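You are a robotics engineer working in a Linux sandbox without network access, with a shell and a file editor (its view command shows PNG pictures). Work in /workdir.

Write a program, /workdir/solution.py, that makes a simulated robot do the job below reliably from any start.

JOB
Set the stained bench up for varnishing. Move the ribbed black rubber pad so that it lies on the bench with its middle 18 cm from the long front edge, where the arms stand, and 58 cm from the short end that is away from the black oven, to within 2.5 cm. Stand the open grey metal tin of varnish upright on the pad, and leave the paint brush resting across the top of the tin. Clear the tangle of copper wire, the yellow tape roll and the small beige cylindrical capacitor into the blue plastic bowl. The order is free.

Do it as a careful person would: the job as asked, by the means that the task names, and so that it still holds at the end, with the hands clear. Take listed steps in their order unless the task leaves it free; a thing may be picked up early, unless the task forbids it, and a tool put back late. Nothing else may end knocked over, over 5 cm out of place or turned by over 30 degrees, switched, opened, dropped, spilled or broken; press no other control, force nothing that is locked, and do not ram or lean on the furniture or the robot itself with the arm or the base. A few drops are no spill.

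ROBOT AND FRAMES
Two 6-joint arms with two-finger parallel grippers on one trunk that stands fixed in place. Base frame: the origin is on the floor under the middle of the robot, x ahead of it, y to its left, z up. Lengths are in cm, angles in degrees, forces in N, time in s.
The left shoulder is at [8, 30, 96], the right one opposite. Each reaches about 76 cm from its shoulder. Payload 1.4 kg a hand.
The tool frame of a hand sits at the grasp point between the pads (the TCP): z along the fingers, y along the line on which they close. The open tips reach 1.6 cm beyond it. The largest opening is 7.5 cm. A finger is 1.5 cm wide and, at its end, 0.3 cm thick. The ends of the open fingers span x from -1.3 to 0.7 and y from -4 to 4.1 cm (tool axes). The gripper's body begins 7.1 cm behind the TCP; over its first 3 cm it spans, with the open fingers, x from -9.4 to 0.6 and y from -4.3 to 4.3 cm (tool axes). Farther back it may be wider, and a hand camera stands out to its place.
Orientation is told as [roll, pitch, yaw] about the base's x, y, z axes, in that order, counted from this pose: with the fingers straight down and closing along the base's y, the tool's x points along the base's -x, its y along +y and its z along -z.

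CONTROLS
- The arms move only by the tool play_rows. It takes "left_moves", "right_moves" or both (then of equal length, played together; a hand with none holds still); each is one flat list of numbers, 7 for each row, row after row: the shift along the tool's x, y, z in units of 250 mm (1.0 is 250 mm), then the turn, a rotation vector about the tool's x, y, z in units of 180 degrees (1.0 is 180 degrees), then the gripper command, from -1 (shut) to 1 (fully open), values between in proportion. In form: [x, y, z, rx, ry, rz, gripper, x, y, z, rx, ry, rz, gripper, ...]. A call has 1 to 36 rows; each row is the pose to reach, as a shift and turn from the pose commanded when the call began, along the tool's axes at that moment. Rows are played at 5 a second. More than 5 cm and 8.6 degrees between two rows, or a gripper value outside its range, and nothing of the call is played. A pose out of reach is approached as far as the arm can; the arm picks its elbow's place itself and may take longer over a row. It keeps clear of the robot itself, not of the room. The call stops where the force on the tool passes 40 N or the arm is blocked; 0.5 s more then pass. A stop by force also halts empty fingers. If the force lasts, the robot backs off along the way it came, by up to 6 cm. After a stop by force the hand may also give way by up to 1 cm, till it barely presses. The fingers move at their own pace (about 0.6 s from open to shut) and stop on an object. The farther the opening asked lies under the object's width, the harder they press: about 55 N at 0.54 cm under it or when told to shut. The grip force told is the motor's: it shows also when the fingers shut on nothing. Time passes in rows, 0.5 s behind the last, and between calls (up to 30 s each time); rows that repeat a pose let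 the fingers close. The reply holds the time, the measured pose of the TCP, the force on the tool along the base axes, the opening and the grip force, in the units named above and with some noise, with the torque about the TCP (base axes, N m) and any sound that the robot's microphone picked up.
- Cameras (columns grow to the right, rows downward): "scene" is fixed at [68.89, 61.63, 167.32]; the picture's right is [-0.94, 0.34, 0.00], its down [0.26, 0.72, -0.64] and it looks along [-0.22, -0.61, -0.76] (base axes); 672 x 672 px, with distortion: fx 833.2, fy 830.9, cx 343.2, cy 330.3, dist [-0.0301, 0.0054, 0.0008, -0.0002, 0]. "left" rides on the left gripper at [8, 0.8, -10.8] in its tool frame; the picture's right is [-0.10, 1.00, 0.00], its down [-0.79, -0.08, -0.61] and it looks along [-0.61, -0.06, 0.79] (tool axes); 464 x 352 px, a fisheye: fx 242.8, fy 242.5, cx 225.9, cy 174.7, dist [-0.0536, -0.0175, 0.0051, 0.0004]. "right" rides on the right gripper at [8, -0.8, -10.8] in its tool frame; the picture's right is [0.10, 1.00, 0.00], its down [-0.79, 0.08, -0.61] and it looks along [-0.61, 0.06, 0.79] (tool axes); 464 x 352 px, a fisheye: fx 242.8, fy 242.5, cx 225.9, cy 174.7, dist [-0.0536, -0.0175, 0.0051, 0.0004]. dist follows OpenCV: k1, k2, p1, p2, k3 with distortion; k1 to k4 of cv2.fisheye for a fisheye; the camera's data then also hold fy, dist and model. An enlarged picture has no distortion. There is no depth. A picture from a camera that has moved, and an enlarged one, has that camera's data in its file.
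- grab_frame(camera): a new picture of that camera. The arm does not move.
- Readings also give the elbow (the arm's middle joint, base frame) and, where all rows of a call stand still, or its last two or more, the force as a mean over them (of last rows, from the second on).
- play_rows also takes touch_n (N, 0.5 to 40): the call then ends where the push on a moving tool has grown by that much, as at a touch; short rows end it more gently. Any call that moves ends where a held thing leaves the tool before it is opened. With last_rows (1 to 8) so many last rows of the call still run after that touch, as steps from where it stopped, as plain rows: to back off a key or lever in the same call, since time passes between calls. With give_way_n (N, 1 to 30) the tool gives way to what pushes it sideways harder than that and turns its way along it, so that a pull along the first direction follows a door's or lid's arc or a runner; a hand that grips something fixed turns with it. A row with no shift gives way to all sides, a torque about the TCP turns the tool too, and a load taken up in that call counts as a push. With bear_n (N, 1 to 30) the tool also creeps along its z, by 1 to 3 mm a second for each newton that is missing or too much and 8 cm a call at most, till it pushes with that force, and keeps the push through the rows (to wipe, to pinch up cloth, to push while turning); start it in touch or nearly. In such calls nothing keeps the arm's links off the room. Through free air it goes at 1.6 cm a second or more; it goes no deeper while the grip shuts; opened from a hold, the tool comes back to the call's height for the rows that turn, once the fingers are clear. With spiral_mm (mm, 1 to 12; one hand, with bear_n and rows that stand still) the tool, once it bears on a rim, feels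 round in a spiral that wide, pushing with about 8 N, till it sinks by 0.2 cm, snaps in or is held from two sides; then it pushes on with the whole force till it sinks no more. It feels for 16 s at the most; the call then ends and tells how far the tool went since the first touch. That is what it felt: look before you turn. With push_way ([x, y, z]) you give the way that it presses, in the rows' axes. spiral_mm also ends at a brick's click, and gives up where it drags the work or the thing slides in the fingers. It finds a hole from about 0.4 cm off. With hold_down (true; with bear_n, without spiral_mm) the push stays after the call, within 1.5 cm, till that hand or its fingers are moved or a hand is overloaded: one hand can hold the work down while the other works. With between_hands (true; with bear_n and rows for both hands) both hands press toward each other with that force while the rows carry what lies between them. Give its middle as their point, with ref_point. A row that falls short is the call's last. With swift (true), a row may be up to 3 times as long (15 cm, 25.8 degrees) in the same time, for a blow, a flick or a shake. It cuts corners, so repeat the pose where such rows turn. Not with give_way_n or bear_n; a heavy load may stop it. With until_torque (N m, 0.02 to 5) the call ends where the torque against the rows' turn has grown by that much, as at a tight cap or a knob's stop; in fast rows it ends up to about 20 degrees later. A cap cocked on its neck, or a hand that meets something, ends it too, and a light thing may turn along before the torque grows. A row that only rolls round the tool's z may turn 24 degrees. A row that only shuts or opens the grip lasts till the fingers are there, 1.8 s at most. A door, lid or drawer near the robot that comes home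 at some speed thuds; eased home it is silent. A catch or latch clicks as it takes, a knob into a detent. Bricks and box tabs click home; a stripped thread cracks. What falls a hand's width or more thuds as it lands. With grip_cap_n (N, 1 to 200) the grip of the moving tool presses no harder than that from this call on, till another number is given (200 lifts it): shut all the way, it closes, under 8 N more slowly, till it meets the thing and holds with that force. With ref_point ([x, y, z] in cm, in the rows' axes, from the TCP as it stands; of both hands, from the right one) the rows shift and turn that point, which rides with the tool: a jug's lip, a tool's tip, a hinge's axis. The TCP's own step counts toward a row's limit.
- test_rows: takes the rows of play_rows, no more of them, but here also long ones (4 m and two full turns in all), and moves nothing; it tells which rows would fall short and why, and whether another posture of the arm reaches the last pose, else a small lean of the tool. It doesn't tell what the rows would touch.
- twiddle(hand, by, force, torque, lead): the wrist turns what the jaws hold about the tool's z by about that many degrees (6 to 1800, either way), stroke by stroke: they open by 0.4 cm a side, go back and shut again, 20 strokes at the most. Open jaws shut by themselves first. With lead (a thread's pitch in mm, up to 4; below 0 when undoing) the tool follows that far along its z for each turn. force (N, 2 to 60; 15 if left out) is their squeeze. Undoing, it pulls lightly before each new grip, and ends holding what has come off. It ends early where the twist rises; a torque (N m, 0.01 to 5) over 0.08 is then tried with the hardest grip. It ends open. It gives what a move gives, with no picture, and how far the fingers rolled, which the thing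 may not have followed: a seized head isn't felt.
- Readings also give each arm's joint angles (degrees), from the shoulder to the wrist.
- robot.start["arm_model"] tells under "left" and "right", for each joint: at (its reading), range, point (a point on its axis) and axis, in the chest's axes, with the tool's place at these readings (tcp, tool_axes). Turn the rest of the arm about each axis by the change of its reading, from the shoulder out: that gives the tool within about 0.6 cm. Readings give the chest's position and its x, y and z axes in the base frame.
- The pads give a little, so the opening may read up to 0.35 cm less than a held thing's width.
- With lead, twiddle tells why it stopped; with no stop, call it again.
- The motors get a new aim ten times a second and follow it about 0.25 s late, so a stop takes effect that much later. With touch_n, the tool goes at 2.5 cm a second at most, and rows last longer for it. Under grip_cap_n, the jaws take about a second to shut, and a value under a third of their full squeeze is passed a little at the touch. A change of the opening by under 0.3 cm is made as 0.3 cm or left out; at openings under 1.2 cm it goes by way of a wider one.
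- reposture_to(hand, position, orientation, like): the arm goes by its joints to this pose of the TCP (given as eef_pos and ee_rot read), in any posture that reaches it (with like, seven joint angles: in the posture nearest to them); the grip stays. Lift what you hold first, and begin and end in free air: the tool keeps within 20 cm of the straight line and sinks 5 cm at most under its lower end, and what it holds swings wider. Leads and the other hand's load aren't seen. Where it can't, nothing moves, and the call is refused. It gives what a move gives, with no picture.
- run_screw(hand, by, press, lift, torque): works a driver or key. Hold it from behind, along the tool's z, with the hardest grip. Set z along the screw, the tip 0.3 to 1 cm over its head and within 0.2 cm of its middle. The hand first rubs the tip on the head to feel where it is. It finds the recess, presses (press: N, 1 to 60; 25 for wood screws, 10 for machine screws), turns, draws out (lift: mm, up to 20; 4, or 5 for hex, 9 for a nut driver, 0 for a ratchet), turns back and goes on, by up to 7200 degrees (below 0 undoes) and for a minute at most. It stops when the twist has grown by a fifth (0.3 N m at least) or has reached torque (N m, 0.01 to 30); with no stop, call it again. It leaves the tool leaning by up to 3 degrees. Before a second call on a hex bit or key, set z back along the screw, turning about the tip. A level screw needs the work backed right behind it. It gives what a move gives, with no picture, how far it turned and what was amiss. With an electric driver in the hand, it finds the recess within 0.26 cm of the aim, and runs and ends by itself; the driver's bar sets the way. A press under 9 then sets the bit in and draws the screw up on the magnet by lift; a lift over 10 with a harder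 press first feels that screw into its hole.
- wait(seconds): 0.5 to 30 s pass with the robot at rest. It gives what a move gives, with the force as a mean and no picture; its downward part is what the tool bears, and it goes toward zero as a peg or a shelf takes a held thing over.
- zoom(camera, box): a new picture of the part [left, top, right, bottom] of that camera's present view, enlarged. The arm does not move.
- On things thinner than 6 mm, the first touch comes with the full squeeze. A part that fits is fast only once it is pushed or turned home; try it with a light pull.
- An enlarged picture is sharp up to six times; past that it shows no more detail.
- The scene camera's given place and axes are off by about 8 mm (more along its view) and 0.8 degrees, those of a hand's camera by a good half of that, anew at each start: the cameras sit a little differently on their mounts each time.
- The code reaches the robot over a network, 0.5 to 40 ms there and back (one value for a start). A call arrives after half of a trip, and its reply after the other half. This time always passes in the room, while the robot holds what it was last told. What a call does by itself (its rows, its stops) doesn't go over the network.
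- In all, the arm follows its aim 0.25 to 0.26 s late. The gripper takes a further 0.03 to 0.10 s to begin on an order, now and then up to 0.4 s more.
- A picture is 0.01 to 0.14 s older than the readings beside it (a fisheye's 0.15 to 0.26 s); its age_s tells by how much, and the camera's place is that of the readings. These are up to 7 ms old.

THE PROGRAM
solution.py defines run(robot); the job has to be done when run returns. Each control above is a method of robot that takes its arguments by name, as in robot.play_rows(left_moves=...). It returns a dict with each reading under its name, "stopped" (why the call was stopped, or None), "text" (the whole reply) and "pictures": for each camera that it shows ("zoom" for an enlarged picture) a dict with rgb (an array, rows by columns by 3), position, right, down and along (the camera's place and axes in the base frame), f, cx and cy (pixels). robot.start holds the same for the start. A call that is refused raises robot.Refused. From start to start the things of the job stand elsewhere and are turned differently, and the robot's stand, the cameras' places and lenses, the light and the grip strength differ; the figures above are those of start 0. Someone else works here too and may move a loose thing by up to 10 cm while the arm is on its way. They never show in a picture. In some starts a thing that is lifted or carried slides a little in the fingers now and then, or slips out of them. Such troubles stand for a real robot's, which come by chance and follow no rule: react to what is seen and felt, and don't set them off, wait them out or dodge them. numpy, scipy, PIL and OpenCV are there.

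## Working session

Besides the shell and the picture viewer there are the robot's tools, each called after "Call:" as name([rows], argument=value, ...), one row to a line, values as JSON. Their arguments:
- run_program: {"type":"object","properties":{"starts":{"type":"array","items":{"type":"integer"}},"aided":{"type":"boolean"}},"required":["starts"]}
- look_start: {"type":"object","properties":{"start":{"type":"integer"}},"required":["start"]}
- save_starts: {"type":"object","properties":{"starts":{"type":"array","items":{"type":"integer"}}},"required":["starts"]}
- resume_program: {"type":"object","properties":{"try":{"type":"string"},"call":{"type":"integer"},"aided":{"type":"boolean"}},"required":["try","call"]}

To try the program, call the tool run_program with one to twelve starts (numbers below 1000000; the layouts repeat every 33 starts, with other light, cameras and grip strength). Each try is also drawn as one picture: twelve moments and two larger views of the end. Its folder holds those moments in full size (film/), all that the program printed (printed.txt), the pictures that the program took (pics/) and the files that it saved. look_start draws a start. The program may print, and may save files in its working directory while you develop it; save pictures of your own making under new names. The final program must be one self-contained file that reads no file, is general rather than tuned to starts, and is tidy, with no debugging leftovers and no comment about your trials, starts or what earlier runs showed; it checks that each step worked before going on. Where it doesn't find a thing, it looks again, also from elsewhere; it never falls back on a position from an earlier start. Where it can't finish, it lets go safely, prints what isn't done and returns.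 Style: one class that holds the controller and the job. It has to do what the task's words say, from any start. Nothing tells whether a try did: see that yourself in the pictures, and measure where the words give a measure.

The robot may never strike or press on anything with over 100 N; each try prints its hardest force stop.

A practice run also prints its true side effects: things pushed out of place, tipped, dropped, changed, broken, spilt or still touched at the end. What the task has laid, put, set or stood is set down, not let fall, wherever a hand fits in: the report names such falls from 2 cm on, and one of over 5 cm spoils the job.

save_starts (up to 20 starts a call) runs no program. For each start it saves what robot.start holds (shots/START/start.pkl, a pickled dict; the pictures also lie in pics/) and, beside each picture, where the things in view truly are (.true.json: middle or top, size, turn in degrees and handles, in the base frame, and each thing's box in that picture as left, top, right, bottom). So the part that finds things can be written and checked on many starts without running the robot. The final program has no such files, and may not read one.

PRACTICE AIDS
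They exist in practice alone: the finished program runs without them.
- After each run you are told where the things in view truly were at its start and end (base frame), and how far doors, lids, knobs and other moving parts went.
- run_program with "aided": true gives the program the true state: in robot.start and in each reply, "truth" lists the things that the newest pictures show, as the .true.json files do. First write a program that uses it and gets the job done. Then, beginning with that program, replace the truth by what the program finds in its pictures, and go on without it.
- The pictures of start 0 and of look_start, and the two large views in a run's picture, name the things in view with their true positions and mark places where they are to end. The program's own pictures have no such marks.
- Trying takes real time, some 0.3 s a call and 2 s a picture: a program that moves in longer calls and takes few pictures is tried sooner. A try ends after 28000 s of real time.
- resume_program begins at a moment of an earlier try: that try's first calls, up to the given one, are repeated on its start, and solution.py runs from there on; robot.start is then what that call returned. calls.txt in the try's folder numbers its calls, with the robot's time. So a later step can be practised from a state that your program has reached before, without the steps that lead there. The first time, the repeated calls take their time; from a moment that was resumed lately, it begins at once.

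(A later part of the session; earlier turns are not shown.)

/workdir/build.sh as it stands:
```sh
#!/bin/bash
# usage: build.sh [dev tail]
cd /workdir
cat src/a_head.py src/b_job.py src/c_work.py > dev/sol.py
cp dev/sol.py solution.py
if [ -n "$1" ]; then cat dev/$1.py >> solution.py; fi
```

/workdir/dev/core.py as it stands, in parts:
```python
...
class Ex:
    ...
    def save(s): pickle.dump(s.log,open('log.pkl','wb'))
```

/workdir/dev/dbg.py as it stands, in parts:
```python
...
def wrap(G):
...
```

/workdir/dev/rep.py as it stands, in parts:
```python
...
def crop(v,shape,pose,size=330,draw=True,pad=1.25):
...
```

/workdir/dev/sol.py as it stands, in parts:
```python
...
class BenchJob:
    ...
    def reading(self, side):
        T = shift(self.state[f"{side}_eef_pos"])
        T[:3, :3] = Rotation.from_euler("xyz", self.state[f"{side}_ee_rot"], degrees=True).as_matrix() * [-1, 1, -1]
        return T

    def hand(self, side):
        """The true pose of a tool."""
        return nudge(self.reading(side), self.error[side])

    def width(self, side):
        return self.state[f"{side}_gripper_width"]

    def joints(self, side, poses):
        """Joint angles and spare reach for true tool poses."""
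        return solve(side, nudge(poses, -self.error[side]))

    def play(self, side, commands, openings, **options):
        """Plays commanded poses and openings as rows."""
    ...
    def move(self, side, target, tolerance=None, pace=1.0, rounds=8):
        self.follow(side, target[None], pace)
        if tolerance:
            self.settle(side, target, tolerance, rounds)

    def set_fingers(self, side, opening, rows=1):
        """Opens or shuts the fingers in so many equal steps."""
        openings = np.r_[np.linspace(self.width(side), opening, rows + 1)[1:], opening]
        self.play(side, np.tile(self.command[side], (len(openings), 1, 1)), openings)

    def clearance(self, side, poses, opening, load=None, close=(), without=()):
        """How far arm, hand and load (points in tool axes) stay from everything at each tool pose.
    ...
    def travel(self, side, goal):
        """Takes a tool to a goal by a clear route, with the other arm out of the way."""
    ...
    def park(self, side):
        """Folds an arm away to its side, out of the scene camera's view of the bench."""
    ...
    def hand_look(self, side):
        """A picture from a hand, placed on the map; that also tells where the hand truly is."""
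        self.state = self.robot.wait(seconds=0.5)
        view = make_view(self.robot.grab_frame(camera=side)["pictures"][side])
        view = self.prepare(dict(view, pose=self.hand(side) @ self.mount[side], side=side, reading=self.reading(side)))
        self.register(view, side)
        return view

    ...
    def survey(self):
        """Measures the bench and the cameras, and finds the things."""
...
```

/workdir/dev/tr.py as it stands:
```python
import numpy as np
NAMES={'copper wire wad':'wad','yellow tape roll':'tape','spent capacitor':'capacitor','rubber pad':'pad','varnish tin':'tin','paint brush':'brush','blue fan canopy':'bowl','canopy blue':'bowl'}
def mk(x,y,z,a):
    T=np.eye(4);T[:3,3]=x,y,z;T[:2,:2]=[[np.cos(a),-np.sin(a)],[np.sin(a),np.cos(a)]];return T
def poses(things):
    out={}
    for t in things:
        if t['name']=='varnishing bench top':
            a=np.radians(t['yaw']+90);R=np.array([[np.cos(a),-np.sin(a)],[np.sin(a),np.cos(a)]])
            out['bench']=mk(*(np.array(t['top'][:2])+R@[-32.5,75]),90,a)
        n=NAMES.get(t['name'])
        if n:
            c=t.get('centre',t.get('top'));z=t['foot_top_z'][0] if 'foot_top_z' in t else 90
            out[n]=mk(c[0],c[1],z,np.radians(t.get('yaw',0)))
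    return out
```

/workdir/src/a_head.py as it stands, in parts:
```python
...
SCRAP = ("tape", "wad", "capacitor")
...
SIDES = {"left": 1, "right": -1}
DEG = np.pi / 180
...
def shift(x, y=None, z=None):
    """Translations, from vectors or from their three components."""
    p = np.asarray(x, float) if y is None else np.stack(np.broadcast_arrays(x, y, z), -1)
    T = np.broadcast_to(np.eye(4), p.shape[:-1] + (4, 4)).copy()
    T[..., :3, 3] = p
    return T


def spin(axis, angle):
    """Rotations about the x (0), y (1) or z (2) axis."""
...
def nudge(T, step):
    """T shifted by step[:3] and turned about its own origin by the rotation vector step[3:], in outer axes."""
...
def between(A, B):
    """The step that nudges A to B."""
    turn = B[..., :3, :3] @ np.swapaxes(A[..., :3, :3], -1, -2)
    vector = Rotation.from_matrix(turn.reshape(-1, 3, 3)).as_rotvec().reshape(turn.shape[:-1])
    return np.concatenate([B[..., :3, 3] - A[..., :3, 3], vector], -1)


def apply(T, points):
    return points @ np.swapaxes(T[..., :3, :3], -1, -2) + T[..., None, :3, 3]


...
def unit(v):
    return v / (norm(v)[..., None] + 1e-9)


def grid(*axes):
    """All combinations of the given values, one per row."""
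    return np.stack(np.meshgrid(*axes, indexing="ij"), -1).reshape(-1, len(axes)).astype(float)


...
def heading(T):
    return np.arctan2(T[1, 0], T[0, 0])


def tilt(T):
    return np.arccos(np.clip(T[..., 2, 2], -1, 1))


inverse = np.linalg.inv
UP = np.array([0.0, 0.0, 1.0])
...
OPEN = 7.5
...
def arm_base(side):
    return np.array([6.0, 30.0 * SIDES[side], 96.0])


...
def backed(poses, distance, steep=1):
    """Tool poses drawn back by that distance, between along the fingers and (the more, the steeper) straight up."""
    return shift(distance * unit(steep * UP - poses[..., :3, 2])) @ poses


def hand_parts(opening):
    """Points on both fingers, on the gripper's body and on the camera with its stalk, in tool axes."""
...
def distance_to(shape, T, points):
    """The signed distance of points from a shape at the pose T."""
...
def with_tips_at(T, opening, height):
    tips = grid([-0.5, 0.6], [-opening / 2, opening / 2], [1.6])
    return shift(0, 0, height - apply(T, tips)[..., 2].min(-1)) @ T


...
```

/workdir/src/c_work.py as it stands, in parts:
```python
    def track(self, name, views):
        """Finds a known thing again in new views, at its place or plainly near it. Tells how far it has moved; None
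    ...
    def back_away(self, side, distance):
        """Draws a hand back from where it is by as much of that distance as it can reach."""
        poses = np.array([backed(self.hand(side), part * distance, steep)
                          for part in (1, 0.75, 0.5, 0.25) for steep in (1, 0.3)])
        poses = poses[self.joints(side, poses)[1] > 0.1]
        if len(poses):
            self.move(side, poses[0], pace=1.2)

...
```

```bash
cd /workdir && cat dev/x_drag.py dev/rec.py dev/dbg.py dev/lg.py; ls runs/011_start2 runs/012_start2 runs/011_start2/pics | head -80; sed -n 112,128p runs/011_start2/calls.txt | cut -c1-160
```

```text
import numpy as np
from scipy.spatial.transform import Rotation as Ro
np.set_printoptions(precision=2,suppress=True)
def run(robot):
    st=robot.start;f=open('out.txt','w')
    R=Ro.from_euler('xyz',st['left_ee_rot'],degrees=True).as_matrix()*[-1,1,-1]
    def go(d,n=2,**k):
        d=R.T@np.array(d,float)
        r=robot.play_rows(left_moves=[x for i in range(n) for x in [*(d*(i+1)/n/25),0,0,0,-1]],**k)
        p=[(t['centre'],t['yaw'],t['tilt']) for t in r['truth'] if t['name']=='rubber pad']
        print(r['left_eef_pos'],r['left_ee_rot'],r['left_ft_force'],p,r['stopped'] or '',file=f,flush=True);return r
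    u=np.array([-.94,.34,0])
    for depth in (3,6,10):
        print('depth',depth,file=f)
        go(-u*1.2);go([0,0,-depth],8)
        for i in range(5): go(u*0.8)
        go([0,0,depth+2],8);go(-u*2.8);go([0,0,-2],4)


import sys, pickle, time, traceback
sys.path.insert(0, '/workdir/dev')
import tr
np.set_printoptions(precision=2, suppress=True, linewidth=200)


class Rec:
    def __init__(s, robot):
        s.robot, s.start, s.Refused, s.log = robot, robot.start, robot.Refused, [('start', {}, robot.start)]
        s.truth = tr.poses(robot.start.get('truth', []))

    def __getattr__(s, n):
        def call(**k):
            r = getattr(s.robot, n)(**k)
            s.log.append((n, k, r))
            s.truth.update(tr.poses(r.get('truth', [])))
            return r
        return call


def run(robot):
    R = Rec(robot)
    real = sys.stdout
    sys.stdout = open('out.txt', 'w', buffering=1)
    t = time.process_time()
    try:
        import dbg
        J = dbg.wrap(globals())(R)
        J.main()
    except Exception:
        traceback.print_exc(file=sys.stdout)
        print(traceback.format_exc()[-600:], file=real)
    finally:
        pickle.dump(R.log, open('log.pkl', 'wb'))
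        print('cpu %.0f calls %d' % (time.process_time() - t, len(R.log)))
        sys.stdout = real
import numpy as np,time
def wrap(G):
    globals().update(G)
    class Dbg(G['BenchJob']):
        def main(s):
            s.work()
        def survey(s):
            super().survey();s.report()
        def terr(s,n):
            T=s.robot.truth
            return (s.things[n][1]-T[n])[:3,3] if n in T and n in s.things else ''
        def unchanged(s,views,name,place):
            s.main_name=name;r=super().unchanged(views,name,place);s.main_name=0;return r
        main_name=0
        def track(s,name,views):
            r=super().track(name,views)
            if s.main_name in(0,name) or (r or 0)>2: print(s.n(),'track',name,r if r is None else '%.2f'%r,'%.2f'%s.lastm,'terr',s.terr(name))
            return r
        def look_in_bowl(s):
            r=super().look_in_bowl();print(s.n(),'in bowl',r);return r
        def inspect(s):
            print(s.n(),'INSPECT');super().inspect();s.report()
        def fit(s,*a):
            r=super().fit(*a)
            if a[-1]==0.6: s.lastm=r[1]
            return r
        def fit_held(s,v):
            a=s.held[3];r=super().fit_held(v);d=between(a,s.held[3]);print(s.n(),'fit_held',r,d[:3],d[3:]/DEG);return r
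        def plan(s,name,site,without=()):
            t=time.process_time();r=super().plan(name,site,without);x=''
            if np.isfinite(r[0]):
                sh,P=s.things[name];g=grips(sh)[0][r[2]];T=P@g;q,sp=s.joints(r[1],T);x='%.1f %s at %s lean %.0f q %s spare %.1f'%(r[0],r[1],g[:3,3],np.arccos(-T[2,2])/DEG,(q/DEG).round(),sp)
            print(s.n(),'PLAN',name,site['on'],without,x,'%.1fs'%(time.process_time()-t));return r
        def best_place(s,side,name,shape,inside,width,site,without=()):
            r=super().best_place(side,name,shape,inside,width,site,without)
            if s.held and r[1] is not None:
                T=r[1]@inverse(inside);print(s.n(),'place %.1f'%r[0],apply(r[1],skin(shape)).mean(0),'lean %.0f tilt %.0f'%(np.arccos(-T[2,2])/DEG,tilt(r[1])/DEG),'low %.1f'%(apply(r[1],skin(shape))[:,2].min()),'room %.1f'%s.clearance(side,T[None],min(7.5,width+1.6),close=('bench',))[0])
            return r
        def settle(s,side,target,tol,rounds=8):
            n=len(s.robot.log);m0=between(s.hand(side),target);super().settle(side,target,tol,rounds);m=between(s.hand(side),target)
            print('     settle',m0[:3],'->',m[:3],'%.1f deg'%(norm(m[3:])/DEG),len(s.robot.log)-n,'trim',s.trim[side][:3],'F',s.state[side+'_ft_force'],'w',s.width(side))
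        def n(s): return '#%d'%(len(s.robot.log)-1)
        def report(s):
            T=s.robot.truth
            if 'bench' in T:
                g=apply(T['bench'],np.array([[18,-58,0.]]))[0];print('goal err',s.goal()-g,'length %.1f'%s.length)
            for n in THINGS:
                if n not in s.things: print('  ',n,'cleared' if n in s.cleared else 'MISSING');continue
                sh,P=s.things[n]
                if n in T: print('  ',sh,(P-T[n])[:3,3],'%.0f'%((heading(P)-heading(T[n]))/DEG%360) if SHAPES[sh]['turns'] else '')
        def fit_bench(s,views):
            r=super().fit_bench(views);T=s.robot.truth
            if 'bench' in T:
                d=inverse(T['bench'])@s.bench;print(s.n(),'bench',r,s.way,'front %.1f end %.1f ang %.1f oven %.1f'%(d[0,3]+50*np.sin(heading(d)),d[1,3],heading(d)/DEG,s.length-d[1,3]))
            return r
        def hand_look(s,side):
            v=super().hand_look(side);e=s.error[side]
            print(s.n(),'look',side,'cam',v['pose'][:3,3].round(),'%d/%d'%v.get('fit',(0,0)),'' if 'links' in v else 'NOT REGISTERED','err',e[:3],e[3:]/DEG);return v
        def fit_mount_(s,v):
            r=super().fit_mount(v);d=between(inverse(s.mount[v['side']]),inverse(r[1]));print('   mount',v['side'],'%.2f'%r[0],d[:3],d[3:]/DEG);return r
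        def search(s,name,views,*a,**k):
            t=time.process_time();r=super().search(name,views,*a,**k)
            if not a: print(s.n(),'search',name,'%.2f'%r[0],r[1],None if r[2] is None else r[2][:3,3],'%.1fs'%(time.process_time()-t))
            return r
    return Dbg
import sys,pickle,numpy as np
sys.path.insert(0,'/workdir/dev')
import tr
np.set_printoptions(precision=2, suppress=True, linewidth=200)
L=pickle.load(open(sys.argv[1]+'/log.pkl','rb'))
a,b=int(sys.argv[2]),int(sys.argv[3])
T={}
for i,(n,k,r) in enumerate(L):
    P=tr.poses(r.get('truth',[]));ch=''
    for x,p in P.items():
        if x in T and np.abs(T[x]-p).max()>0.05: ch+=' %s->%s'%(x,p[:3,3])
        T[x]=p
    if a<=i<=b:
        side='left' if 'left_moves' in k else 'right' if 'right_moves' in k else None
        s=''
        if side: s='%s n=%d %s %s F%s w%.2f g%.0f %s'%(side,len(k[side+'_moves'])//7,r[side+'_eef_pos'],r[side+'_ee_rot'],r[side+'_ft_force'],r[side+'_gripper_width'],r[side+'_grasp_force'],r['stopped'] or '')
        print(i,n,r.get('t',''),s,k.get('camera',''),ch,[r[x] for x in r if 'sound' in x or 'heard' in x] or '')
runs/011_start2:
calls.txt
film
film.png
log.pkl
out.txt
pics
printed.txt
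solution.py

runs/011_start2/pics:
000_left.json
000_left.png
000_right.json
000_right.png
000_scene.json
000_scene.png
005_scene.json
005_scene.png
006_zoom.json
006_zoom.png
007_zoom.json
007_zoom.png
008_zoom.json
008_zoom.png
009_zoom.json
009_zoom.png
010_zoom.json
010_zoom.png
011_zoom.json
011_zoom.png
012_zoom.json
012_zoom.png
013_zoom.json
013_zoom.png
014_zoom.json
014_zoom.png
015_scene.json
015_scene.png
019_left.json
019_left.png
023_left.json
023_left.png
026_left.json
026_left.png
030_left.json
030_left.png
039_right.json
039_right.png
042_right.json
042_right.png
047_right.json
047_right.png
052_right.json
052_right.png
068_right.json
068_right.png
069_zoom.json
069_zoom.png
083_right.json
083_right.png
088_right.json
088_right.png
099_right.json
099_right.png
100_zoom.json
100_zoom.png
115_right.json
115_right.png
119_right.json
119_right.png
131_right.json
131_right.png
132_zoom.json
132_zoom.png
145_left.json
145_left.png
146_zoom.json
146_zoom.png
155_left.json
112 212.0 s play_rows
113 213.9 s play_rows
114 215.7 s play_rows
115 219.0 s play_rows
116 224.7 s play_rows
117 230.3 s play_rows
118 231.7 s play_rows
119 232.7 s wait
120 232.7 s grab_frame
121 233.0 s zoom
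122 234.1 s play_rows
123 234.9 s play_rows
124 235.6 s play_rows
125 238.2 s play_rows
126 241.3 s play_rows
127 244.2 s play_rows
128 245.3 s wait
```

```bash
cd /workdir && cat runs/012_start2/out.txt | head -40; ls runs/011_start2/pics | tail -n +80 | grep png | head -20; python3 dev/lg.py runs/011_start2 114 127 | cut -c1-200
```

```text
depth 3
[74.8, 4.35, 96.1] [-62.5, -5.1, 77.5] [-14.7, 5.8, 0.3] [([79.5, 5.2, 90.7], -180.0, 0)] 
[75.2, 4.08, 93.9] [-63.9, -4.7, 77.6] [13.0, -3.2, 3.3] [([79.7, 5.1, 90.7], -180.0, 0)] 
[74.62, 4.28, 93.88] [-64.9, -4.4, 77.8] [12.9, -4.3, 1.7] [([79.6, 5.1, 90.7], -180.0, 0)] 
[74.0, 4.56, 93.85] [-64.9, -4.3, 77.8] [10.9, -4.4, 2.0] [([79.5, 5.1, 90.7], 180.0, 0)] 
[73.28, 4.77, 93.8] [-65.0, -4.2, 77.9] [9.5, -3.8, 2.3] [([79.4, 5.2, 90.7], 180.0, 0)] 
[72.57, 4.97, 93.76] [-65.0, -4.1, 77.9] [8.0, -2.3, 1.9] [([79.3, 5.2, 90.7], 180.0, 0)] 
[71.9, 5.19, 93.77] [-65.0, -4.1, 77.9] [8.0, -2.0, 1.5] [([79.2, 5.2, 90.7], 179.0, 0)] 
[70.81, 5.62, 94.78] [-58.7, -5.2, 77.2] [3.0, -1.4, -2.4] [([79.1, 5.2, 90.7], 179.0, 0)] 
[73.44, 4.74, 96.29] [-60.2, -5.0, 77.4] [-14.9, 6.0, -3.2] [([79.1, 5.2, 90.7], 179.0, 0)] 
[73.45, 4.68, 94.04] [-59.9, -5.1, 77.3] [1.2, 0.2, 1.1] [([79.2, 5.2, 90.7], 179.0, 0)] 
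depth 6
[74.79, 4.29, 95.88] [-62.2, -4.8, 77.5] [-14.2, 4.7, -0.6] [([79.2, 5.2, 90.7], 179.0, 0)] 
[75.97, 3.8, 93.62] [-68.4, -3.6, 78.0] [12.1, -4.3, 4.9] [([79.7, 5.0, 90.7], 180.0, 0)] 
[75.4, 3.91, 93.64] [-69.2, -3.2, 78.2] [13.3, -4.0, 2.8] [([79.6, 5.0, 90.7], 180.0, 0)] 
[74.66, 4.16, 93.6] [-69.1, -3.2, 78.2] [10.6, -4.0, 2.7] [([79.5, 5.1, 90.7], 179.0, 0)] 
[74.06, 4.52, 93.61] [-69.0, -3.2, 78.3] [12.7, -3.5, 2.1] [([79.4, 5.1, 90.7], 179.0, 0)] 
[73.27, 4.68, 93.52] [-69.2, -3.2, 78.3] [4.2, -0.5, 3.0] [([79.3, 5.1, 90.7], 179.0, 0)] 
[72.53, 4.9, 93.54] [-69.2, -3.2, 78.3] [7.6, -1.6, 3.2] [([79.3, 5.1, 90.7], 179.0, 0)] 
[70.67, 5.56, 94.38] [-58.3, -5.0, 77.2] [-2.0, 2.5, -3.2] [([78.9, 5.2, 90.7], 178.0, 0)] 
[73.24, 4.69, 96.31] [-60.0, -5.0, 77.4] [-13.8, 6.6, -3.0] [([78.9, 5.2, 90.7], 178.0, 0)] 
[73.37, 4.65, 94.67] [-60.0, -5.0, 77.3] [2.2, -0.2, 2.2] [([78.9, 5.2, 90.7], 178.0, 0)] 
depth 10
[74.86, 4.21, 96.37] [-62.8, -4.7, 77.6] [-13.3, 4.3, 1.4] [([78.9, 5.2, 90.7], 179.0, 0)] 
[76.42, 3.56, 93.22] [-72.2, -2.9, 78.3] [-7.0, 2.6, 7.9] [([79.6, 4.9, 90.7], 179.0, 0)] 
[76.31, 3.71, 93.31] [-74.7, -2.1, 78.6] [12.7, -4.2, 4.8] [([79.6, 4.9, 90.7], 179.0, 0)] 
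[75.62, 3.81, 93.32] [-74.7, -2.0, 78.6] [11.2, -3.5, 4.8] [([79.5, 4.9, 90.7], 179.0, 0)] 
[74.93, 4.06, 93.22] [-74.7, -2.0, 78.6] [6.9, -1.9, 4.7] [([79.5, 5.0, 90.7], 179.0, 0)] 
[74.3, 4.33, 93.22] [-74.7, -2.0, 78.7] [9.7, -2.8, 4.8] [([79.4, 5.0, 90.7], 179.0, 0)] 
[73.52, 4.52, 93.22] [-74.7, -1.9, 78.7] [8.4, -2.7, 3.9] [([79.3, 5.0, 90.7], 179.0, 0)] 
[70.74, 5.55, 94.32] [-58.2, -5.1, 77.2] [-0.4, -0.7, -2.2] [([78.9, 5.1, 90.7], 178.0, 0)] 
[73.49, 4.63, 96.49] [-60.3, -4.9, 77.3] [-15.3, 5.9, -3.1] [([78.9, 5.1, 90.7], 178.0, 0)] 
[73.52, 4.52, 94.03] [-59.9, -5.0, 77.2] [1.9, -0.2, 1.4] [([78.9, 5.1, 90.7], 178.0, 0)] 
171_zoom.png
178_left.png
179_zoom.png
189_left.png
190_zoom.png
196_left.png
197_zoom.png
208_left.png
209_zoom.png
214_zoom.png
215_zoom.png
216_zoom.png
217_zoom.png
218_zoom.png
219_zoom.png
220_zoom.png
221_zoom.png
222_zoom.png
223_scene.png
227_right.png
114 play_rows 215.7 right n=4 [47.22, -25.86, 96.79] [-22.2, -21.5, 27.5] F[-0.7, -0.4, 0.0] w4.24 g0    capacitor->[ 46.1 -26.7  90.4] 
115 play_rows 219.0 right n=14 [44.81, -25.07, 106.88] [-22.0, -21.1, 27.8] F[-2.5, -1.5, -2.6] w4.24 g0    
116 play_rows 224.7 right n=22 [6.03, -49.33, 108.12] [0.0, -30.4, -89.8] F[1.3, -1.2, 0.8] w4.24 g0    
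117 play_rows 230.3 left n=25 [72.3, 5.42, 96.6] [-59.6, -4.5, 76.5] F[-10.3, 3.4, -0.4] w7.50 g0    
118 play_rows 231.7 left n=2 [72.45, 5.32, 96.42] [-59.6, -4.2, 76.7] F[3.3, 0.1, 0.0] w0.00 g39    
119 wait 232.7    
120 grab_frame   left  
121 zoom   scene  
122 play_rows 234.1 left n=2 [73.56, 5.13, 95.63] [-60.8, -4.7, 77.4] F[-13.2, 4.8, -0.8] w0.00 g38    
123 play_rows 234.9 left n=1 [73.58, 4.92, 94.98] [-60.6, -5.4, 77.2] F[0.2, -0.1, -0.1] w0.00 g39    
124 play_rows 235.6 left n=1 [73.57, 4.9, 94.56] [-60.2, -5.4, 77.3] F[-7.7, 3.1, 2.0] w0.00 g38    
125 play_rows 238.2 left n=10 [74.21, 4.53, 93.82] [-62.4, -5.1, 77.4] F[-2.7, 1.2, 2.9] w0.00 g39    pad->[79.6  5.1 90. ] 
126 play_rows 241.3 left n=13 [69.86, 5.3, 92.53] [-62.8, -4.4, 78.1] F[6.4, -1.8, -0.1] w0.00 g38    pad->[79.   5.3 90. ] 
127 play_rows 244.2 left n=12 [68.54, 5.53, 97.63] [-58.5, -5.2, 77.4] F[0.8, -0.4, -2.4] w0.00 g38    
```

```bash
cd /workdir && ls runs/011_start2/pics | grep png | sed -n 28,40p; python3 -c "
from PIL import Image
a=Image.open('runs/011_start2/pics/145_left.png').resize((928,704),Image.LANCZOS);b=Image.open('runs/011_start2/pics/146_zoom.png')
c=Image.new('RGB',(928+672,704));c.paste(a,(0,0));c.paste(b,(928,0));c.save('dev/a.png')"
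```

```text
100_zoom.png
115_right.png
119_right.png
131_right.png
132_zoom.png
145_left.png
146_zoom.png
155_left.png
156_zoom.png
161_left.png
162_zoom.png
170_left.png
171_zoom.png
```

View /workdir/dev/a.png

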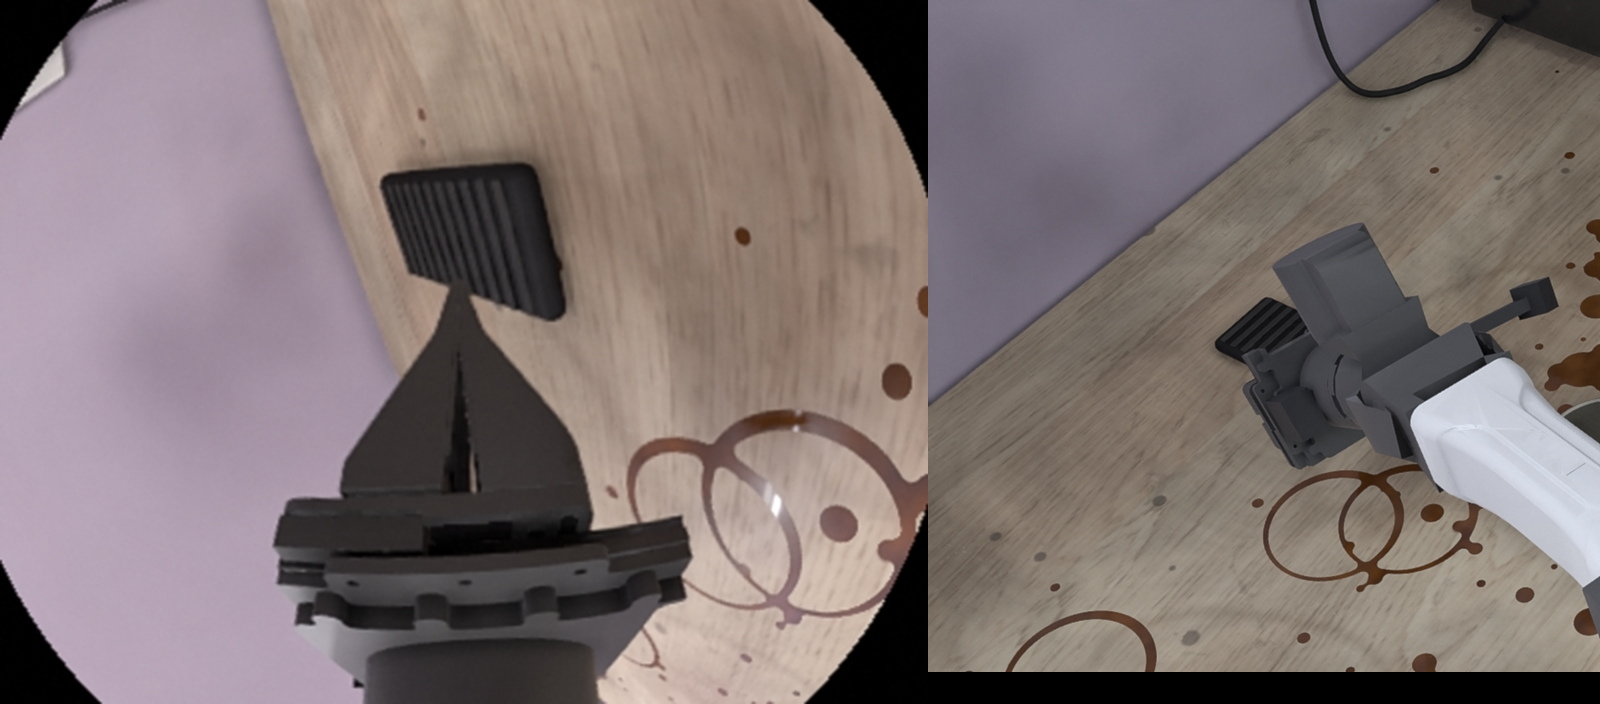

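```bash
cd /workdir && cat > dev/x_head.py <<'EOF'

import sys, pickle, time, traceback
sys.path.insert(0, '/workdir/dev')
import tr
np.set_printoptions(precision=2, suppress=True, linewidth=200)


class Rec:
    def __init__(s, robot):
        s.robot, s.start, s.Refused, s.log = robot, robot.start, robot.Refused, [('start', {}, robot.start)]
        s.truth = tr.poses(robot.start.get('truth', []))

    def __getattr__(s, n):
        def call(**k):
            r = getattr(s.robot, n)(**k)
            s.log.append((n, k, r))
            s.truth.update(tr.poses(r.get('truth', [])))
            return r
        return call


def save(J, name):
    d = {k: v for k, v in J.__dict__.items() if k != 'robot'}
    pickle.dump((d, J.robot.truth), open('/workdir/dev/%s.pkl' % name, 'wb'))


def load(R, name):
    import dbg
    C = dbg.wrap(globals()); J = C.__new__(C)
    d, truth = pickle.load(open('/workdir/dev/%s.pkl' % name, 'rb'))
    J.__dict__.update(d); J.robot = R; R.truth = truth
    return J


def run(robot):
    R = Rec(robot)
    real = sys.stdout
    sys.stdout = open('out.txt', 'w', buffering=1)
    try:
        experiment(R)
    except Exception:
        traceback.print_exc(file=sys.stdout)
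        print(traceback.format_exc()[-600:], file=real)
    finally:
        pickle.dump(R.log, open('log.pkl', 'wb'))
        sys.stdout = real
EOF
cat > dev/x_save.py <<'EOF'
def experiment(R):
    import dbg
    first = pickle.load(open('/workdir/runs/011_start2/log.pkl', 'rb'))[0][2]
    now = R.start
    R.start = first
    J = dbg.wrap(globals())(R)
    J.state = now
    J.command = {s: J.reading(s) for s in SIDES}
    J.parked = set(SIDES)
    J.cleared = {n: 2.5 * UP for n in SCRAP}
    J.set_fingers('right', OPEN)
    J.survey()
    for s in SIDES: J.park(s)
    save(J, 'j2')
EOF
cat dev/x_head.py dev/x_save.py > dev/x.py && ./build.sh x
```

```text
(no output)
```

Call:
resume_program(try="011_start2", call=116, aided=true)

```text
start 2: the program ran to its end; ended at 281 s after 33 calls; force stops 0; side effects: none; picture: runs/013_start2/film.png
truly, at the start (base frame, cm): copper wire wad middle [52.2, -4.7, 90.5], turned 101.0 degrees; canopy blue top [47.6, -23.9, 90.4], turned 114.0 degrees; yellow tape roll middle [36.6, -10.3, 90.9], turned 175.0 degrees; spent capacitor middle [39.6, 9.5, 92.7], turned -132.0 degrees; rubber pad middle [79.5, 5.2, 90.7], turned 180.0 degrees; varnishing bench top top [67.3, -15.0, 90.0], turned -90.0 degrees; varnish tin middle [50.4, 6.0, 93.7], turned -96.0 degrees; paint brush middle [46.2, 33.3, 90.8], turned -150.0 degrees; blue fan canopy middle [47.6, -23.9, 94.0], turned 114.0 degrees; cotton rag middle [51.7, 45.2, 90.1], its own corners [[63.0, 36.3, 90.1], [60.8, 55.9, 90.1], [41.1, 53.8, 90.1], [43.3, 34.2, 90.1]], 100% lying open; left varnishing bench drawer middle [54.6, 17.9, 77.8], slid to 0.0 (shut 0.0, open 41.5); right varnishing bench drawer middle [54.6, -47.9, 77.8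], slid to 0.0 (shut 0.0, open 41.5)
truly, at the end (base frame, cm): yellow tape roll middle [50.4, -24.1, 91.3], turned 12.0 degrees; spent capacitor middle [46.1, -26.7, 93.1], turned -140.0 degrees; rubber pad middle [79.5, 5.2, 90.7], turned 180.0 degrees; varnishing bench top top [67.3, -15.0, 90.0], turned -90.0 degrees; varnish tin middle [50.4, 6.0, 93.7], turned -96.0 degrees; paint brush middle [46.2, 33.3, 90.8], turned -150.0 degrees
truly, parts that move: left varnishing bench drawer slides from 0 (shut) to 415 (open) mm: 0 at the start, 0 to 0 on the way, 0 at the end; right varnishing bench drawer slides from 0 (shut) to 415 (open) mm: 0 at the start, 0 to 0 on the way, 0 at the end; drying oven door turns from 0 (shut) to 88 (open) degrees: -0 at the start, -0 to -0 on the way, -0 at the end
```

```bash
cd /workdir && tail -22 runs/013_start2/out.txt && cat > dev/x_pinch.py <<'EOF'
def experiment(R):
    J = load(R, 'j2')
    side = 'left'
    def tp():
        T = R.truth['pad']; return '%s yaw %.0f tilt %.0f' % (T[:3, 3], heading(T) / DEG, tilt(T) / DEG)
    for L, cap, gap in VARIANTS:
        print('==== lean', L, 'cap', cap, 'gap', gap)
        def tool(w, gap, h, roll):
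            P = J.things['pad'][1]
            if (P[:3, 3] - arm_base(side)) @ P[:3, 0] < 0: P = P @ spin(2, np.pi)
            T = spin(1, np.pi - L * DEG) @ spin(2, roll * DEG)
            low = -np.sign(T[2, 1])
            T = shift(-6 - gap, 0, h + 0.3 * np.sin(L * DEG)) @ T @ shift(0, -low * w / 2, -1.6)
            return P @ T
        sp = {r: J.joints(side, tool(3, 0, 0, r))[1] for r in (90, -90)}
        rm = {r: J.clearance(side, tool(3, 0, 0, r)[None], 3, close=('bench', 'pad'))[0] for r in (90, -90)}
        print(sp, rm)
        roll = max(sp, key=sp.get)
        J.travel(side, backed(tool(3, 0.5, 0, roll), 5))
        J.set_fingers(side, 3)
        J.track('pad', [J.hand_look(side)])
        J.move(side, backed(tool(3, 0.7, 0, roll), 2), 0.3)
        J.track('pad', [J.hand_look(side)])
        J.move(side, tool(3, 0.7, 0.3, roll), 0.15)
        J.move(side, tool(3, 0.7, -0.3, roll), pace=0.3)
        print('down', between(J.hand(side), tool(3, 0.7, 0, roll))[:3], tp())
        J.move(side, tool(3, gap, -0.1, roll), 0.12, pace=0.3, rounds=4)
        print('in', between(J.hand(side), tool(3, gap, 0, roll))[:3], tp())
        J.hand_look(side)
        ws = np.linspace(3, 1.2, 7)[1:]
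        cmds = nudge(np.array([tool(w, gap, -0.3, roll) for w in ws]), J.trim[side] - J.error[side])
        J.play(side, np.r_[cmds, cmds[-1:], cmds[-1:]], np.r_[ws, 0, 0], grip_cap_n=cap)
        print('shut', J.width(side), between(J.hand(side), tool(J.width(side), gap, 0, roll))[:3], tp())
        J.hand_look(side)
        u = unit((J.things['pad'][1][:3, 3] - arm_base(side)) * [1, 1, 0])
        T = nudge(J.command[side], J.error[side] - J.trim[side])
        for k in (1, 2, 3):
            J.move(side, shift(-u * k * 1.0 + 0.6 * UP) @ T, pace=0.5)
            print('pull', k, J.width(side), J.hand(side)[:3, 3], tp())
        J.hand_look(side)
        J.set_fingers(side, 3, 3)
        J.back_away(side, 6)
        J.track('pad', [J.hand_look(side)])
        print('end', tp())
VARIANTS = [(55, 15, 0.0), (48, 15, 0.0), (62, 15, 0.0)]
EOF
cat dev/x_head.py dev/x_pinch.py > dev/x.py && ./build.sh x
```

```text
#12 search brush 0.22 brush [46.27 33.29 90.  ] 1.7s
#15 look left cam [ 48.  12. 123.] 116/116  err [-0.07  0.6   0.26] [0.55 3.66 0.54]
#15 bench False -1 front -0.6 end -10.1 ang -0.3 oven 94.6
#18 look left cam [ 44.   4. 114.] 116/122  err [-0.67 -0.18  0.14] [0.95 2.77 0.78]
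#18 bench True -1 front -0.5 end -0.2 ang -0.4 oven 94.6
#21 look left cam [ 44.  22. 119.] 84/87  err [-0.63 -0.82  0.12] [-0.67  2.65  0.36]
#21 bench True -1 front -0.6 end -0.4 ang -0.3 oven 94.6
#24 look left cam [ 48.  25. 123.] 135/136  err [-0.33  0.13  0.37] [-0.89  3.46  0.29]
#24 bench True -1 front -0.6 end -0.5 ang -0.3 oven 94.7
#29 look right cam [ 41. -16. 118.] 123/126  err [-0.44 -0.64 -1.62] [-1.3  1.2 -1. ]
#29 bench True -1 front -0.6 end -0.5 ang -0.3 oven 94.7
#32 look right cam [ 42. -23. 116.] 98/99  err [-0.25  0.05 -1.1 ] [-1.18  1.94 -0.9 ]
#32 bench True -1 front -0.6 end -0.5 ang -0.3 oven 94.7
#32 bench True -1 front -0.0 end 0.2 ang -0.3 oven 94.4
goal err [-0.09  0.11  0.  ] length 94.6
   bowl [-0.22 -0.26  0.  ] 
   tape cleared
   tin [-0.13 -0.02  0.  ] 
   pad [-0.04 -0.16  0.  ] 360
   brush [0.63 0.44 0.1 ] 359
   wad cleared
   capacitor cleared
```

Call:
resume_program(try="013_start2", call=149, aided=true)

```text
start 2: the program ran to its end; ended at 315 s after 27 calls; force stops 0; side effects: none; picture: runs/014_start2/film.png
truly, at the start (base frame, cm): copper wire wad middle [52.2, -4.7, 90.5], turned 101.0 degrees; canopy blue top [47.6, -23.9, 90.4], turned 114.0 degrees; yellow tape roll middle [36.6, -10.3, 90.9], turned 175.0 degrees; spent capacitor middle [39.6, 9.5, 92.7], turned -132.0 degrees; rubber pad middle [79.5, 5.2, 90.7], turned 180.0 degrees; varnishing bench top top [67.3, -15.0, 90.0], turned -90.0 degrees; varnish tin middle [50.4, 6.0, 93.7], turned -96.0 degrees; paint brush middle [46.2, 33.3, 90.8], turned -150.0 degrees; blue fan canopy middle [47.6, -23.9, 94.0], turned 114.0 degrees; cotton rag middle [51.7, 45.2, 90.1], its own corners [[63.0, 36.3, 90.1], [60.8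, 55.9, 90.1], [41.1, 53.8, 90.1], [43.3, 34.2, 90.1]], 100% lying open; left varnishing bench drawer middle [54.6, 17.9, 77.8], slid to 0.0 (shut 0.0, open 41.5); right varnishing bench drawer middle [54.6, -47.9, 77.8], slid to 0.0 (shut 0.0, open 41.5)
truly, at the end (base frame, cm): yellow tape roll middle [50.4, -24.1, 91.3], turned 12.0 degrees; spent capacitor middle [46.1, -26.7, 93.1], turned -140.0 degrees; rubber pad middle [81.1, 5.2, 90.7], turned -179.0 degrees; varnishing bench top top [67.3, -15.0, 90.0], turned -90.0 degrees; varnish tin middle [50.4, 6.0, 93.7], turned -96.0 degrees; paint brush middle [46.2, 33.3, 90.8], turned -150.0 degrees; left varnishing bench drawer middle [54.6, 17.9, 77.8], slid to 0.0 (shut 0.0, open 41.5); blue fan canopy middle [47.7, -23.9, 94.0], turned 114.0 degrees; drying oven cord middle [95.2, -23.8, 95.5]; funnel middle [80.0, 47.0, 96.2], turned 90.0 degrees; cotton rag middle [51.7, 45.2, 90.1], its own corners [[63.0, 36.3, 90.1], [60.8, 55.9, 90.1], [41.1, 53.8, 90.1], [43.3, 34.2, 90.1]], 100% lying open; drying oven plug middle [98.7, -21.0, 112.0], turned -90.0 degrees
truly, parts that move: left varnishing bench drawer slides from 0 (shut) to 415 (open) mm: 0 at the start, 0 to 0 on the way, 0 at the end; right varnishing bench drawer slides from 0 (shut) to 415 (open) mm: 0 at the start, 0 to 0 on the way, 0 at the end; drying oven door turns from 0 (shut) to 88 (open) degrees: -0 at the start, -0 to -0 on the way, -0 at the end
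nt(R)
    ~~~~~~~~~~^^^
  File "solution.py", line 1748, in experiment
    J.set_fingers(side, 3, 3)
    ~~~~~~~~~~~~~^^^^^^^^^^^^
  File "solution.py", line 733, in set_fingers
    self.play(side, np.tile(self.command[side], (len(openings), 1, 1)), openings)
    ~~~~~~~~~^^^^^^^^^^^^^^^^^^^^^^^^^^^^^^^^^^^^^^^^^^^^^^^^^^^^^^^^^^^^^^^^^^^^
  File "solution.py", line 698, in play
    raise RuntimeError(f"the {side} arm stopped: {self.state['stopped'] or short[0]}")
RuntimeError: the left arm stopped: row 1 (row 1: the arm can't take that pose from this posture; short by 0.0 cm and 4.0 degrees)
```

```bash
cd /workdir && head -40 runs/014_start2/out.txt; ls runs/014_start2/pics | grep png
```

```text
==== lean 55 cap 15 gap 0.0
{90: np.float64(-1.5245572107672771), -90: np.float64(2.2967190920717044)} {90: np.float64(1.2026896476745605), -90: np.float64(1.8303132057189941)}
#4 look left cam [ 61.  -3. 102.] 83/84  err [ 0.15  0.32 -1.29] [0.81 3.1  0.07]
#4 track pad 0.30 0.28 terr [ 0.21 -0.17  0.  ]
     settle [ 0.09  0.24 -1.33] -> [ 0.01 -0.11  0.05] 0.2 deg 2 trim [ 0.05  0.26 -1.41] F [-4.5, 1.1, 0.3] w 2.94
#9 look left cam [ 62.  -3. 100.] 70/73  err [ 0.07  0.07 -1.2 ] [ 0.82  3.04 -0.19]
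#9 track pad 0.06 0.28 terr [ 0.22 -0.18  0.  ]
     settle [ 0.1  -0.07  0.07] -> [ 0.1  -0.07  0.07] 0.4 deg 0 trim [ 0.05  0.26 -1.41] F [-11.2, 3.2, 0.2] w 2.94
down [-0.12  0.03 -0.21] [79.5  5.2 90. ] yaw 180 tilt 0
     settle [-0.1   0.26 -0.3 ] -> [-0.14  0.04 -0.26] 0.7 deg 4 trim [-0.52  0.66 -2.46] F [-5.6, 2.6, 0.5] w 2.94
in [-0.14  0.04 -0.16] [80.3  5.2 90. ] yaw -180 tilt 0
#18 look left cam [64. -3. 99.] 74/80  err [ 0.05  0.09 -1.19] [ 0.55  3.   -0.17]
shut 0.0 [-0.4  -0.26 -0.13] [81.1  5.2 90. ] yaw -179 tilt 0
#21 look left cam [63. -3. 97.] 35/36  err [ 0.06  0.17 -1.15] [ 0.58  3.03 -0.17]
pull 1 0.0 [72.23  5.52 91.41] [81.1  5.2 90. ] yaw -179 tilt 0
pull 2 0.0 [71.3   5.81 91.37] [81.1  5.2 90. ] yaw -179 tilt 0
pull 3 0.0 [70.35  6.12 91.34] [81.1  5.2 90. ] yaw -179 tilt 0
#26 look left cam [61. -2. 97.] 48/49  err [ 0.17  0.32 -1.21] [ 0.57  2.94 -0.13]
Traceback (most recent call last):
  File "solution.py", line 1701, in run
    experiment(R)
    ~~~~~~~~~~^^^
  File "solution.py", line 1748, in experiment
    J.set_fingers(side, 3, 3)
    ~~~~~~~~~~~~~^^^^^^^^^^^^
  File "solution.py", line 733, in set_fingers
    self.play(side, np.tile(self.command[side], (len(openings), 1, 1)), openings)
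    ~~~~~~~~~^^^^^^^^^^^^^^^^^^^^^^^^^^^^^^^^^^^^^^^^^^^^^^^^^^^^^^^^^^^^^^^^^^^^
  File "solution.py", line 698, in play
    raise RuntimeError(f"the {side} arm stopped: {self.state['stopped'] or short[0]}")
RuntimeError: the left arm stopped: row 1 (row 1: the arm can't take that pose from this posture; short by 0.0 cm and 4.0 degrees)
184_left.png
189_left.png
199_left.png
202_left.png
207_left.png
```

```bash
cd /workdir && python3 dev/lg.py runs/014_start2 1 27 | grep play| cut -c1-200; python3 -c "
from PIL import Image
c=Image.new('RGB',(1500,500))
for i,n in enumerate((189,199,202)):
    c.paste(Image.open('runs/014_start2/pics/%d_left.png'%n).crop((150,60,317,227)).resize((500,500),Image.LANCZOS),(500*i,0))
c.save('dev/a.png')"
```

```text
1 play_rows 286.7 left n=23 [70.05, 4.79, 97.29] [-58.1, -1.1, 89.4] F[3.9, -1.3, 1.5] w7.50 g0    
2 play_rows 288.0 left n=2 [70.07, 4.82, 97.08] [-58.2, -0.9, 89.3] F[4.5, -0.9, 0.8] w2.94 g0    
5 play_rows 290.4 left n=2 [71.41, 4.44, 96.78] [-59.0, 1.1, 89.8] F[-6.1, 0.7, -0.5] w2.94 g0    
6 play_rows 291.2 left n=1 [71.53, 4.64, 96.03] [-58.5, 0.9, 90.1] F[-0.7, -1.1, 2.2] w2.94 g0    
7 play_rows 291.9 left n=1 [71.49, 4.79, 95.4] [-57.9, 0.8, 90.1] F[-4.5, 1.1, 0.3] w2.94 g0    
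10 play_rows 294.2 left n=2 [72.4, 5.05, 93.82] [-57.7, 0.8, 90.2] F[-11.2, 3.2, 0.2] w2.94 g0    
11 play_rows 296.1 left n=7 [72.62, 4.95, 93.8] [-58.4, 1.1, 90.2] F[1.1, -1.1, 3.3] w2.94 g0    
12 play_rows 298.0 left n=7 [73.3, 4.71, 93.79] [-58.7, 1.4, 90.0] F[-8.7, 3.0, -0.1] w2.94 g0    pad->[80.1  5.2 90. ] 
13 play_rows 298.9 left n=1 [73.4, 4.89, 93.76] [-58.8, 1.1, 89.9] F[-14.1, 5.2, 0.0] w2.94 g0    pad->[80.3  5.2 90. ] 
14 play_rows 299.6 left n=1 [73.36, 4.93, 93.81] [-58.4, 1.2, 89.7] F[-2.1, -0.9, 1.2] w2.94 g0    
15 play_rows 300.3 left n=1 [73.36, 4.91, 93.78] [-58.4, 1.1, 89.8] F[3.5, -2.1, 1.8] w2.94 g0    
16 play_rows 301.1 left n=1 [73.34, 4.93, 93.75] [-58.6, 1.2, 89.8] F[-5.6, 2.6, 0.5] w2.94 g0    
19 play_rows 304.9 left n=8 [72.75, 5.22, 92.48] [-57.6, 0.4, 90.2] F[5.1, -2.3, 1.3] w0.00 g7    pad->[81.1  5.2 90. ] 
22 play_rows 308.1 left n=7 [72.17, 5.35, 92.56] [-58.4, 0.7, 90.2] F[9.0, -4.2, 1.5] w0.00 g8    
23 play_rows 310.0 left n=7 [71.24, 5.64, 92.52] [-58.4, 0.7, 90.2] F[7.3, -3.2, 0.2] w0.00 g8    
24 play_rows 311.9 left n=7 [70.29, 5.95, 92.49] [-58.4, 0.7, 90.2] F[6.9, -1.9, 1.3] w0.00 g7    
27 play_rows 314.5 left n=4 [70.6, 5.9, 93.02] [-59.6, 1.3, 90.3] F[-1.1, 0.9, -0.5] w1.01 g0    
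```

View /workdir/dev/a.png

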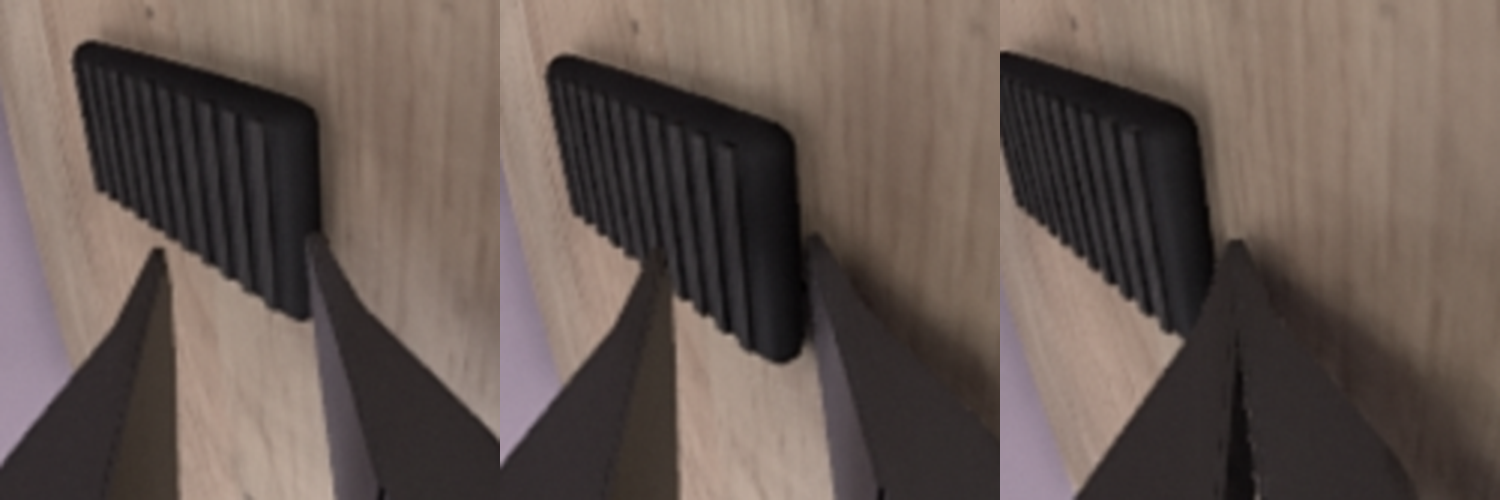

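```bash
cd /workdir && cat > dev/x_push.py <<'EOF'
def experiment(R):
    J = load(R, 'j2')
    side = 'left'
    def tp():
        T = R.truth['pad']; return '%s yaw %.0f tilt %.0f' % (T[:3, 3], heading(T) / DEG, tilt(T) / DEG)
    for sigma, phi, length in VARIANTS:
        P = J.things['pad'][1]
        if (P[:3, 3] - arm_base(side)) @ P[:3, 0] < 0: P = P @ spin(2, np.pi)
        s, turn, lean, roll = grid(np.arange(-5, 5.1, 0.5), np.arange(-60, 61, 5), np.arange(45, 76, 2), np.arange(-110, 111, 10)).T
        local = spin(2, turn * DEG) @ spin(1, np.pi - lean * DEG) @ spin(2, roll * DEG) @ shift(0, 0, -1.6)
        local = with_tips_at(shift(s, sigma * 4.3, 0) @ local, 0.6, 0.35)
        T = P @ local
        ok = (J.joints(side, T)[1] > 0.7) & (J.joints(side, backed(T, 3, 3))[1] > 0.4)
        T, s, turn, lean, roll = (a[ok] for a in (T, s, turn, lean, roll))
        room = J.clearance(side, T, 0, close=('bench',), without=('pad',))
        dist = distance_to('pad', P, apply(T, np.vstack(hand_parts(0)))).min(1)
        cost = -s + 100 * (room < 0.3) + 100 * (dist < 0.6) - 0.05 * J.joints(side, T)[1]
        i = np.argmin(cost); T = T[i]
        print('==== sigma', sigma, 'phi', phi, 's', s[i], turn[i], lean[i], roll[i], 'room', room[i], dist[i], cost[i])
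        d = P[:3, :3] @ np.array([-np.sin(phi * DEG), -sigma * np.cos(phi * DEG), 0]); n = -sigma * P[:3, 1]
        J.travel(side, backed(T, 3, 3))
        J.set_fingers(side, 0)
        J.hand_look(side)
        J.move(side, backed(T, 2, 3), 0.3)
        J.move(side, T, 0.2, rounds=3)
        print('start', J.hand(side)[:3, 3], tp())
        for k in range(length + 1):
            J.move(side, shift(0.8 * n + k * d) @ T, pace=0.5)
            tip = apply(J.hand(side), np.array([[0, 0, 1.6]]))
            print(k, 'tip', tip[0], 'in pad', apply(inverse(R.truth['pad']), tip)[0], tp())
        J.move(side, backed(shift(k * d) @ T, 5, 6))
        J.track('pad', [J.hand_look(side)])
        print('end', tp())
VARIANTS = [(-1, 35, 6), (1, 35, 6), (-1, 50, 6), (1, 20, 6)]
EOF
cat dev/x_head.py dev/x_push.py > dev/x.py && ./build.sh x
```

```text
(no output)
```

Call:
resume_program(try="013_start2", call=149, aided=true)

```text
start 2: the program ran to its end; ended at 319 s after 27 calls; force stops 0; side effects: varnish tin tipped; spilled 85 ml or g; varnish tin is still touched; something was spilt; picture: runs/015_start2/film.png
truly, at the start (base frame, cm): copper wire wad middle [52.2, -4.7, 90.5], turned 101.0 degrees; canopy blue top [47.6, -23.9, 90.4], turned 114.0 degrees; yellow tape roll middle [36.6, -10.3, 90.9], turned 175.0 degrees; spent capacitor middle [39.6, 9.5, 92.7], turned -132.0 degrees; rubber pad middle [79.5, 5.2, 90.7], turned 180.0 degrees; varnishing bench top top [67.3, -15.0, 90.0], turned -90.0 degrees; varnish tin middle [50.4, 6.0, 93.7], turned -96.0 degrees; paint brush middle [46.2, 33.3, 90.8], turned -150.0 degrees; blue fan canopy middle [47.6, -23.9, 94.0], turned 114.0 degrees; cotton rag middle [51.7, 45.2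, 90.1], its own corners [[63.0, 36.3, 90.1], [60.8, 55.9, 90.1], [41.1, 53.8, 90.1], [43.3, 34.2, 90.1]], 100% lying open; left varnishing bench drawer middle [54.6, 17.9, 77.8], slid to 0.0 (shut 0.0, open 41.5); right varnishing bench drawer middle [54.6, -47.9, 77.8], slid to 0.0 (shut 0.0, open 41.5)
truly, at the end (base frame, cm): yellow tape roll middle [50.4, -24.1, 91.3], turned 12.0 degrees; spent capacitor middle [46.1, -26.7, 93.1], turned -140.0 degrees; rubber pad middle [79.5, 5.2, 90.7], turned 180.0 degrees; varnishing bench top top [67.3, -15.0, 90.0], turned -90.0 degrees; varnish tin middle [54.5, 5.0, 94.5], turned -60.0 degrees; paint brush middle [46.2, 33.3, 90.8], turned -150.0 degrees; left varnishing bench drawer middle [54.6, 17.9, 77.8], slid to 0.0 (shut 0.0, open 41.5); blue fan canopy middle [47.7, -23.9, 94.0], turned 114.0 degrees; drying oven cord middle [95.2, -23.8, 95.5]; funnel middle [80.0, 47.0, 96.2], turned 90.0 degrees; drying oven plug middle [98.7, -21.0, 112.0], turned -90.0 degrees; cotton rag middle [51.7, 45.2, 90.1], its own corners [[63.0, 36.3, 90.1], [60.8, 55.9, 90.1], [41.1, 53.8, 90.1], [43.3, 34.2, 90.1]], 100% lying open
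truly, parts that move: left varnishing bench drawer slides from 0 (shut) to 415 (open) mm: 0 at the start, 0 to 0 on the way, 0 at the end; right varnishing bench drawer slides from 0 (shut) to 415 (open) mm: 0 at the start, 0 to 0 on the way, 0 at the end
ion.py", line 1701, in run
    experiment(R)
    ~~~~~~~~~~^^^
  File "solution.py", line 1725, in experiment
    i = np.argmin(cost); T = T[i]
    return _wrapfunc(a, 'argmin', axis=axis, out=out, **kwds)
    return bound(*args, **kwds)
ValueError: attempt to get argmin of an empty sequence
```

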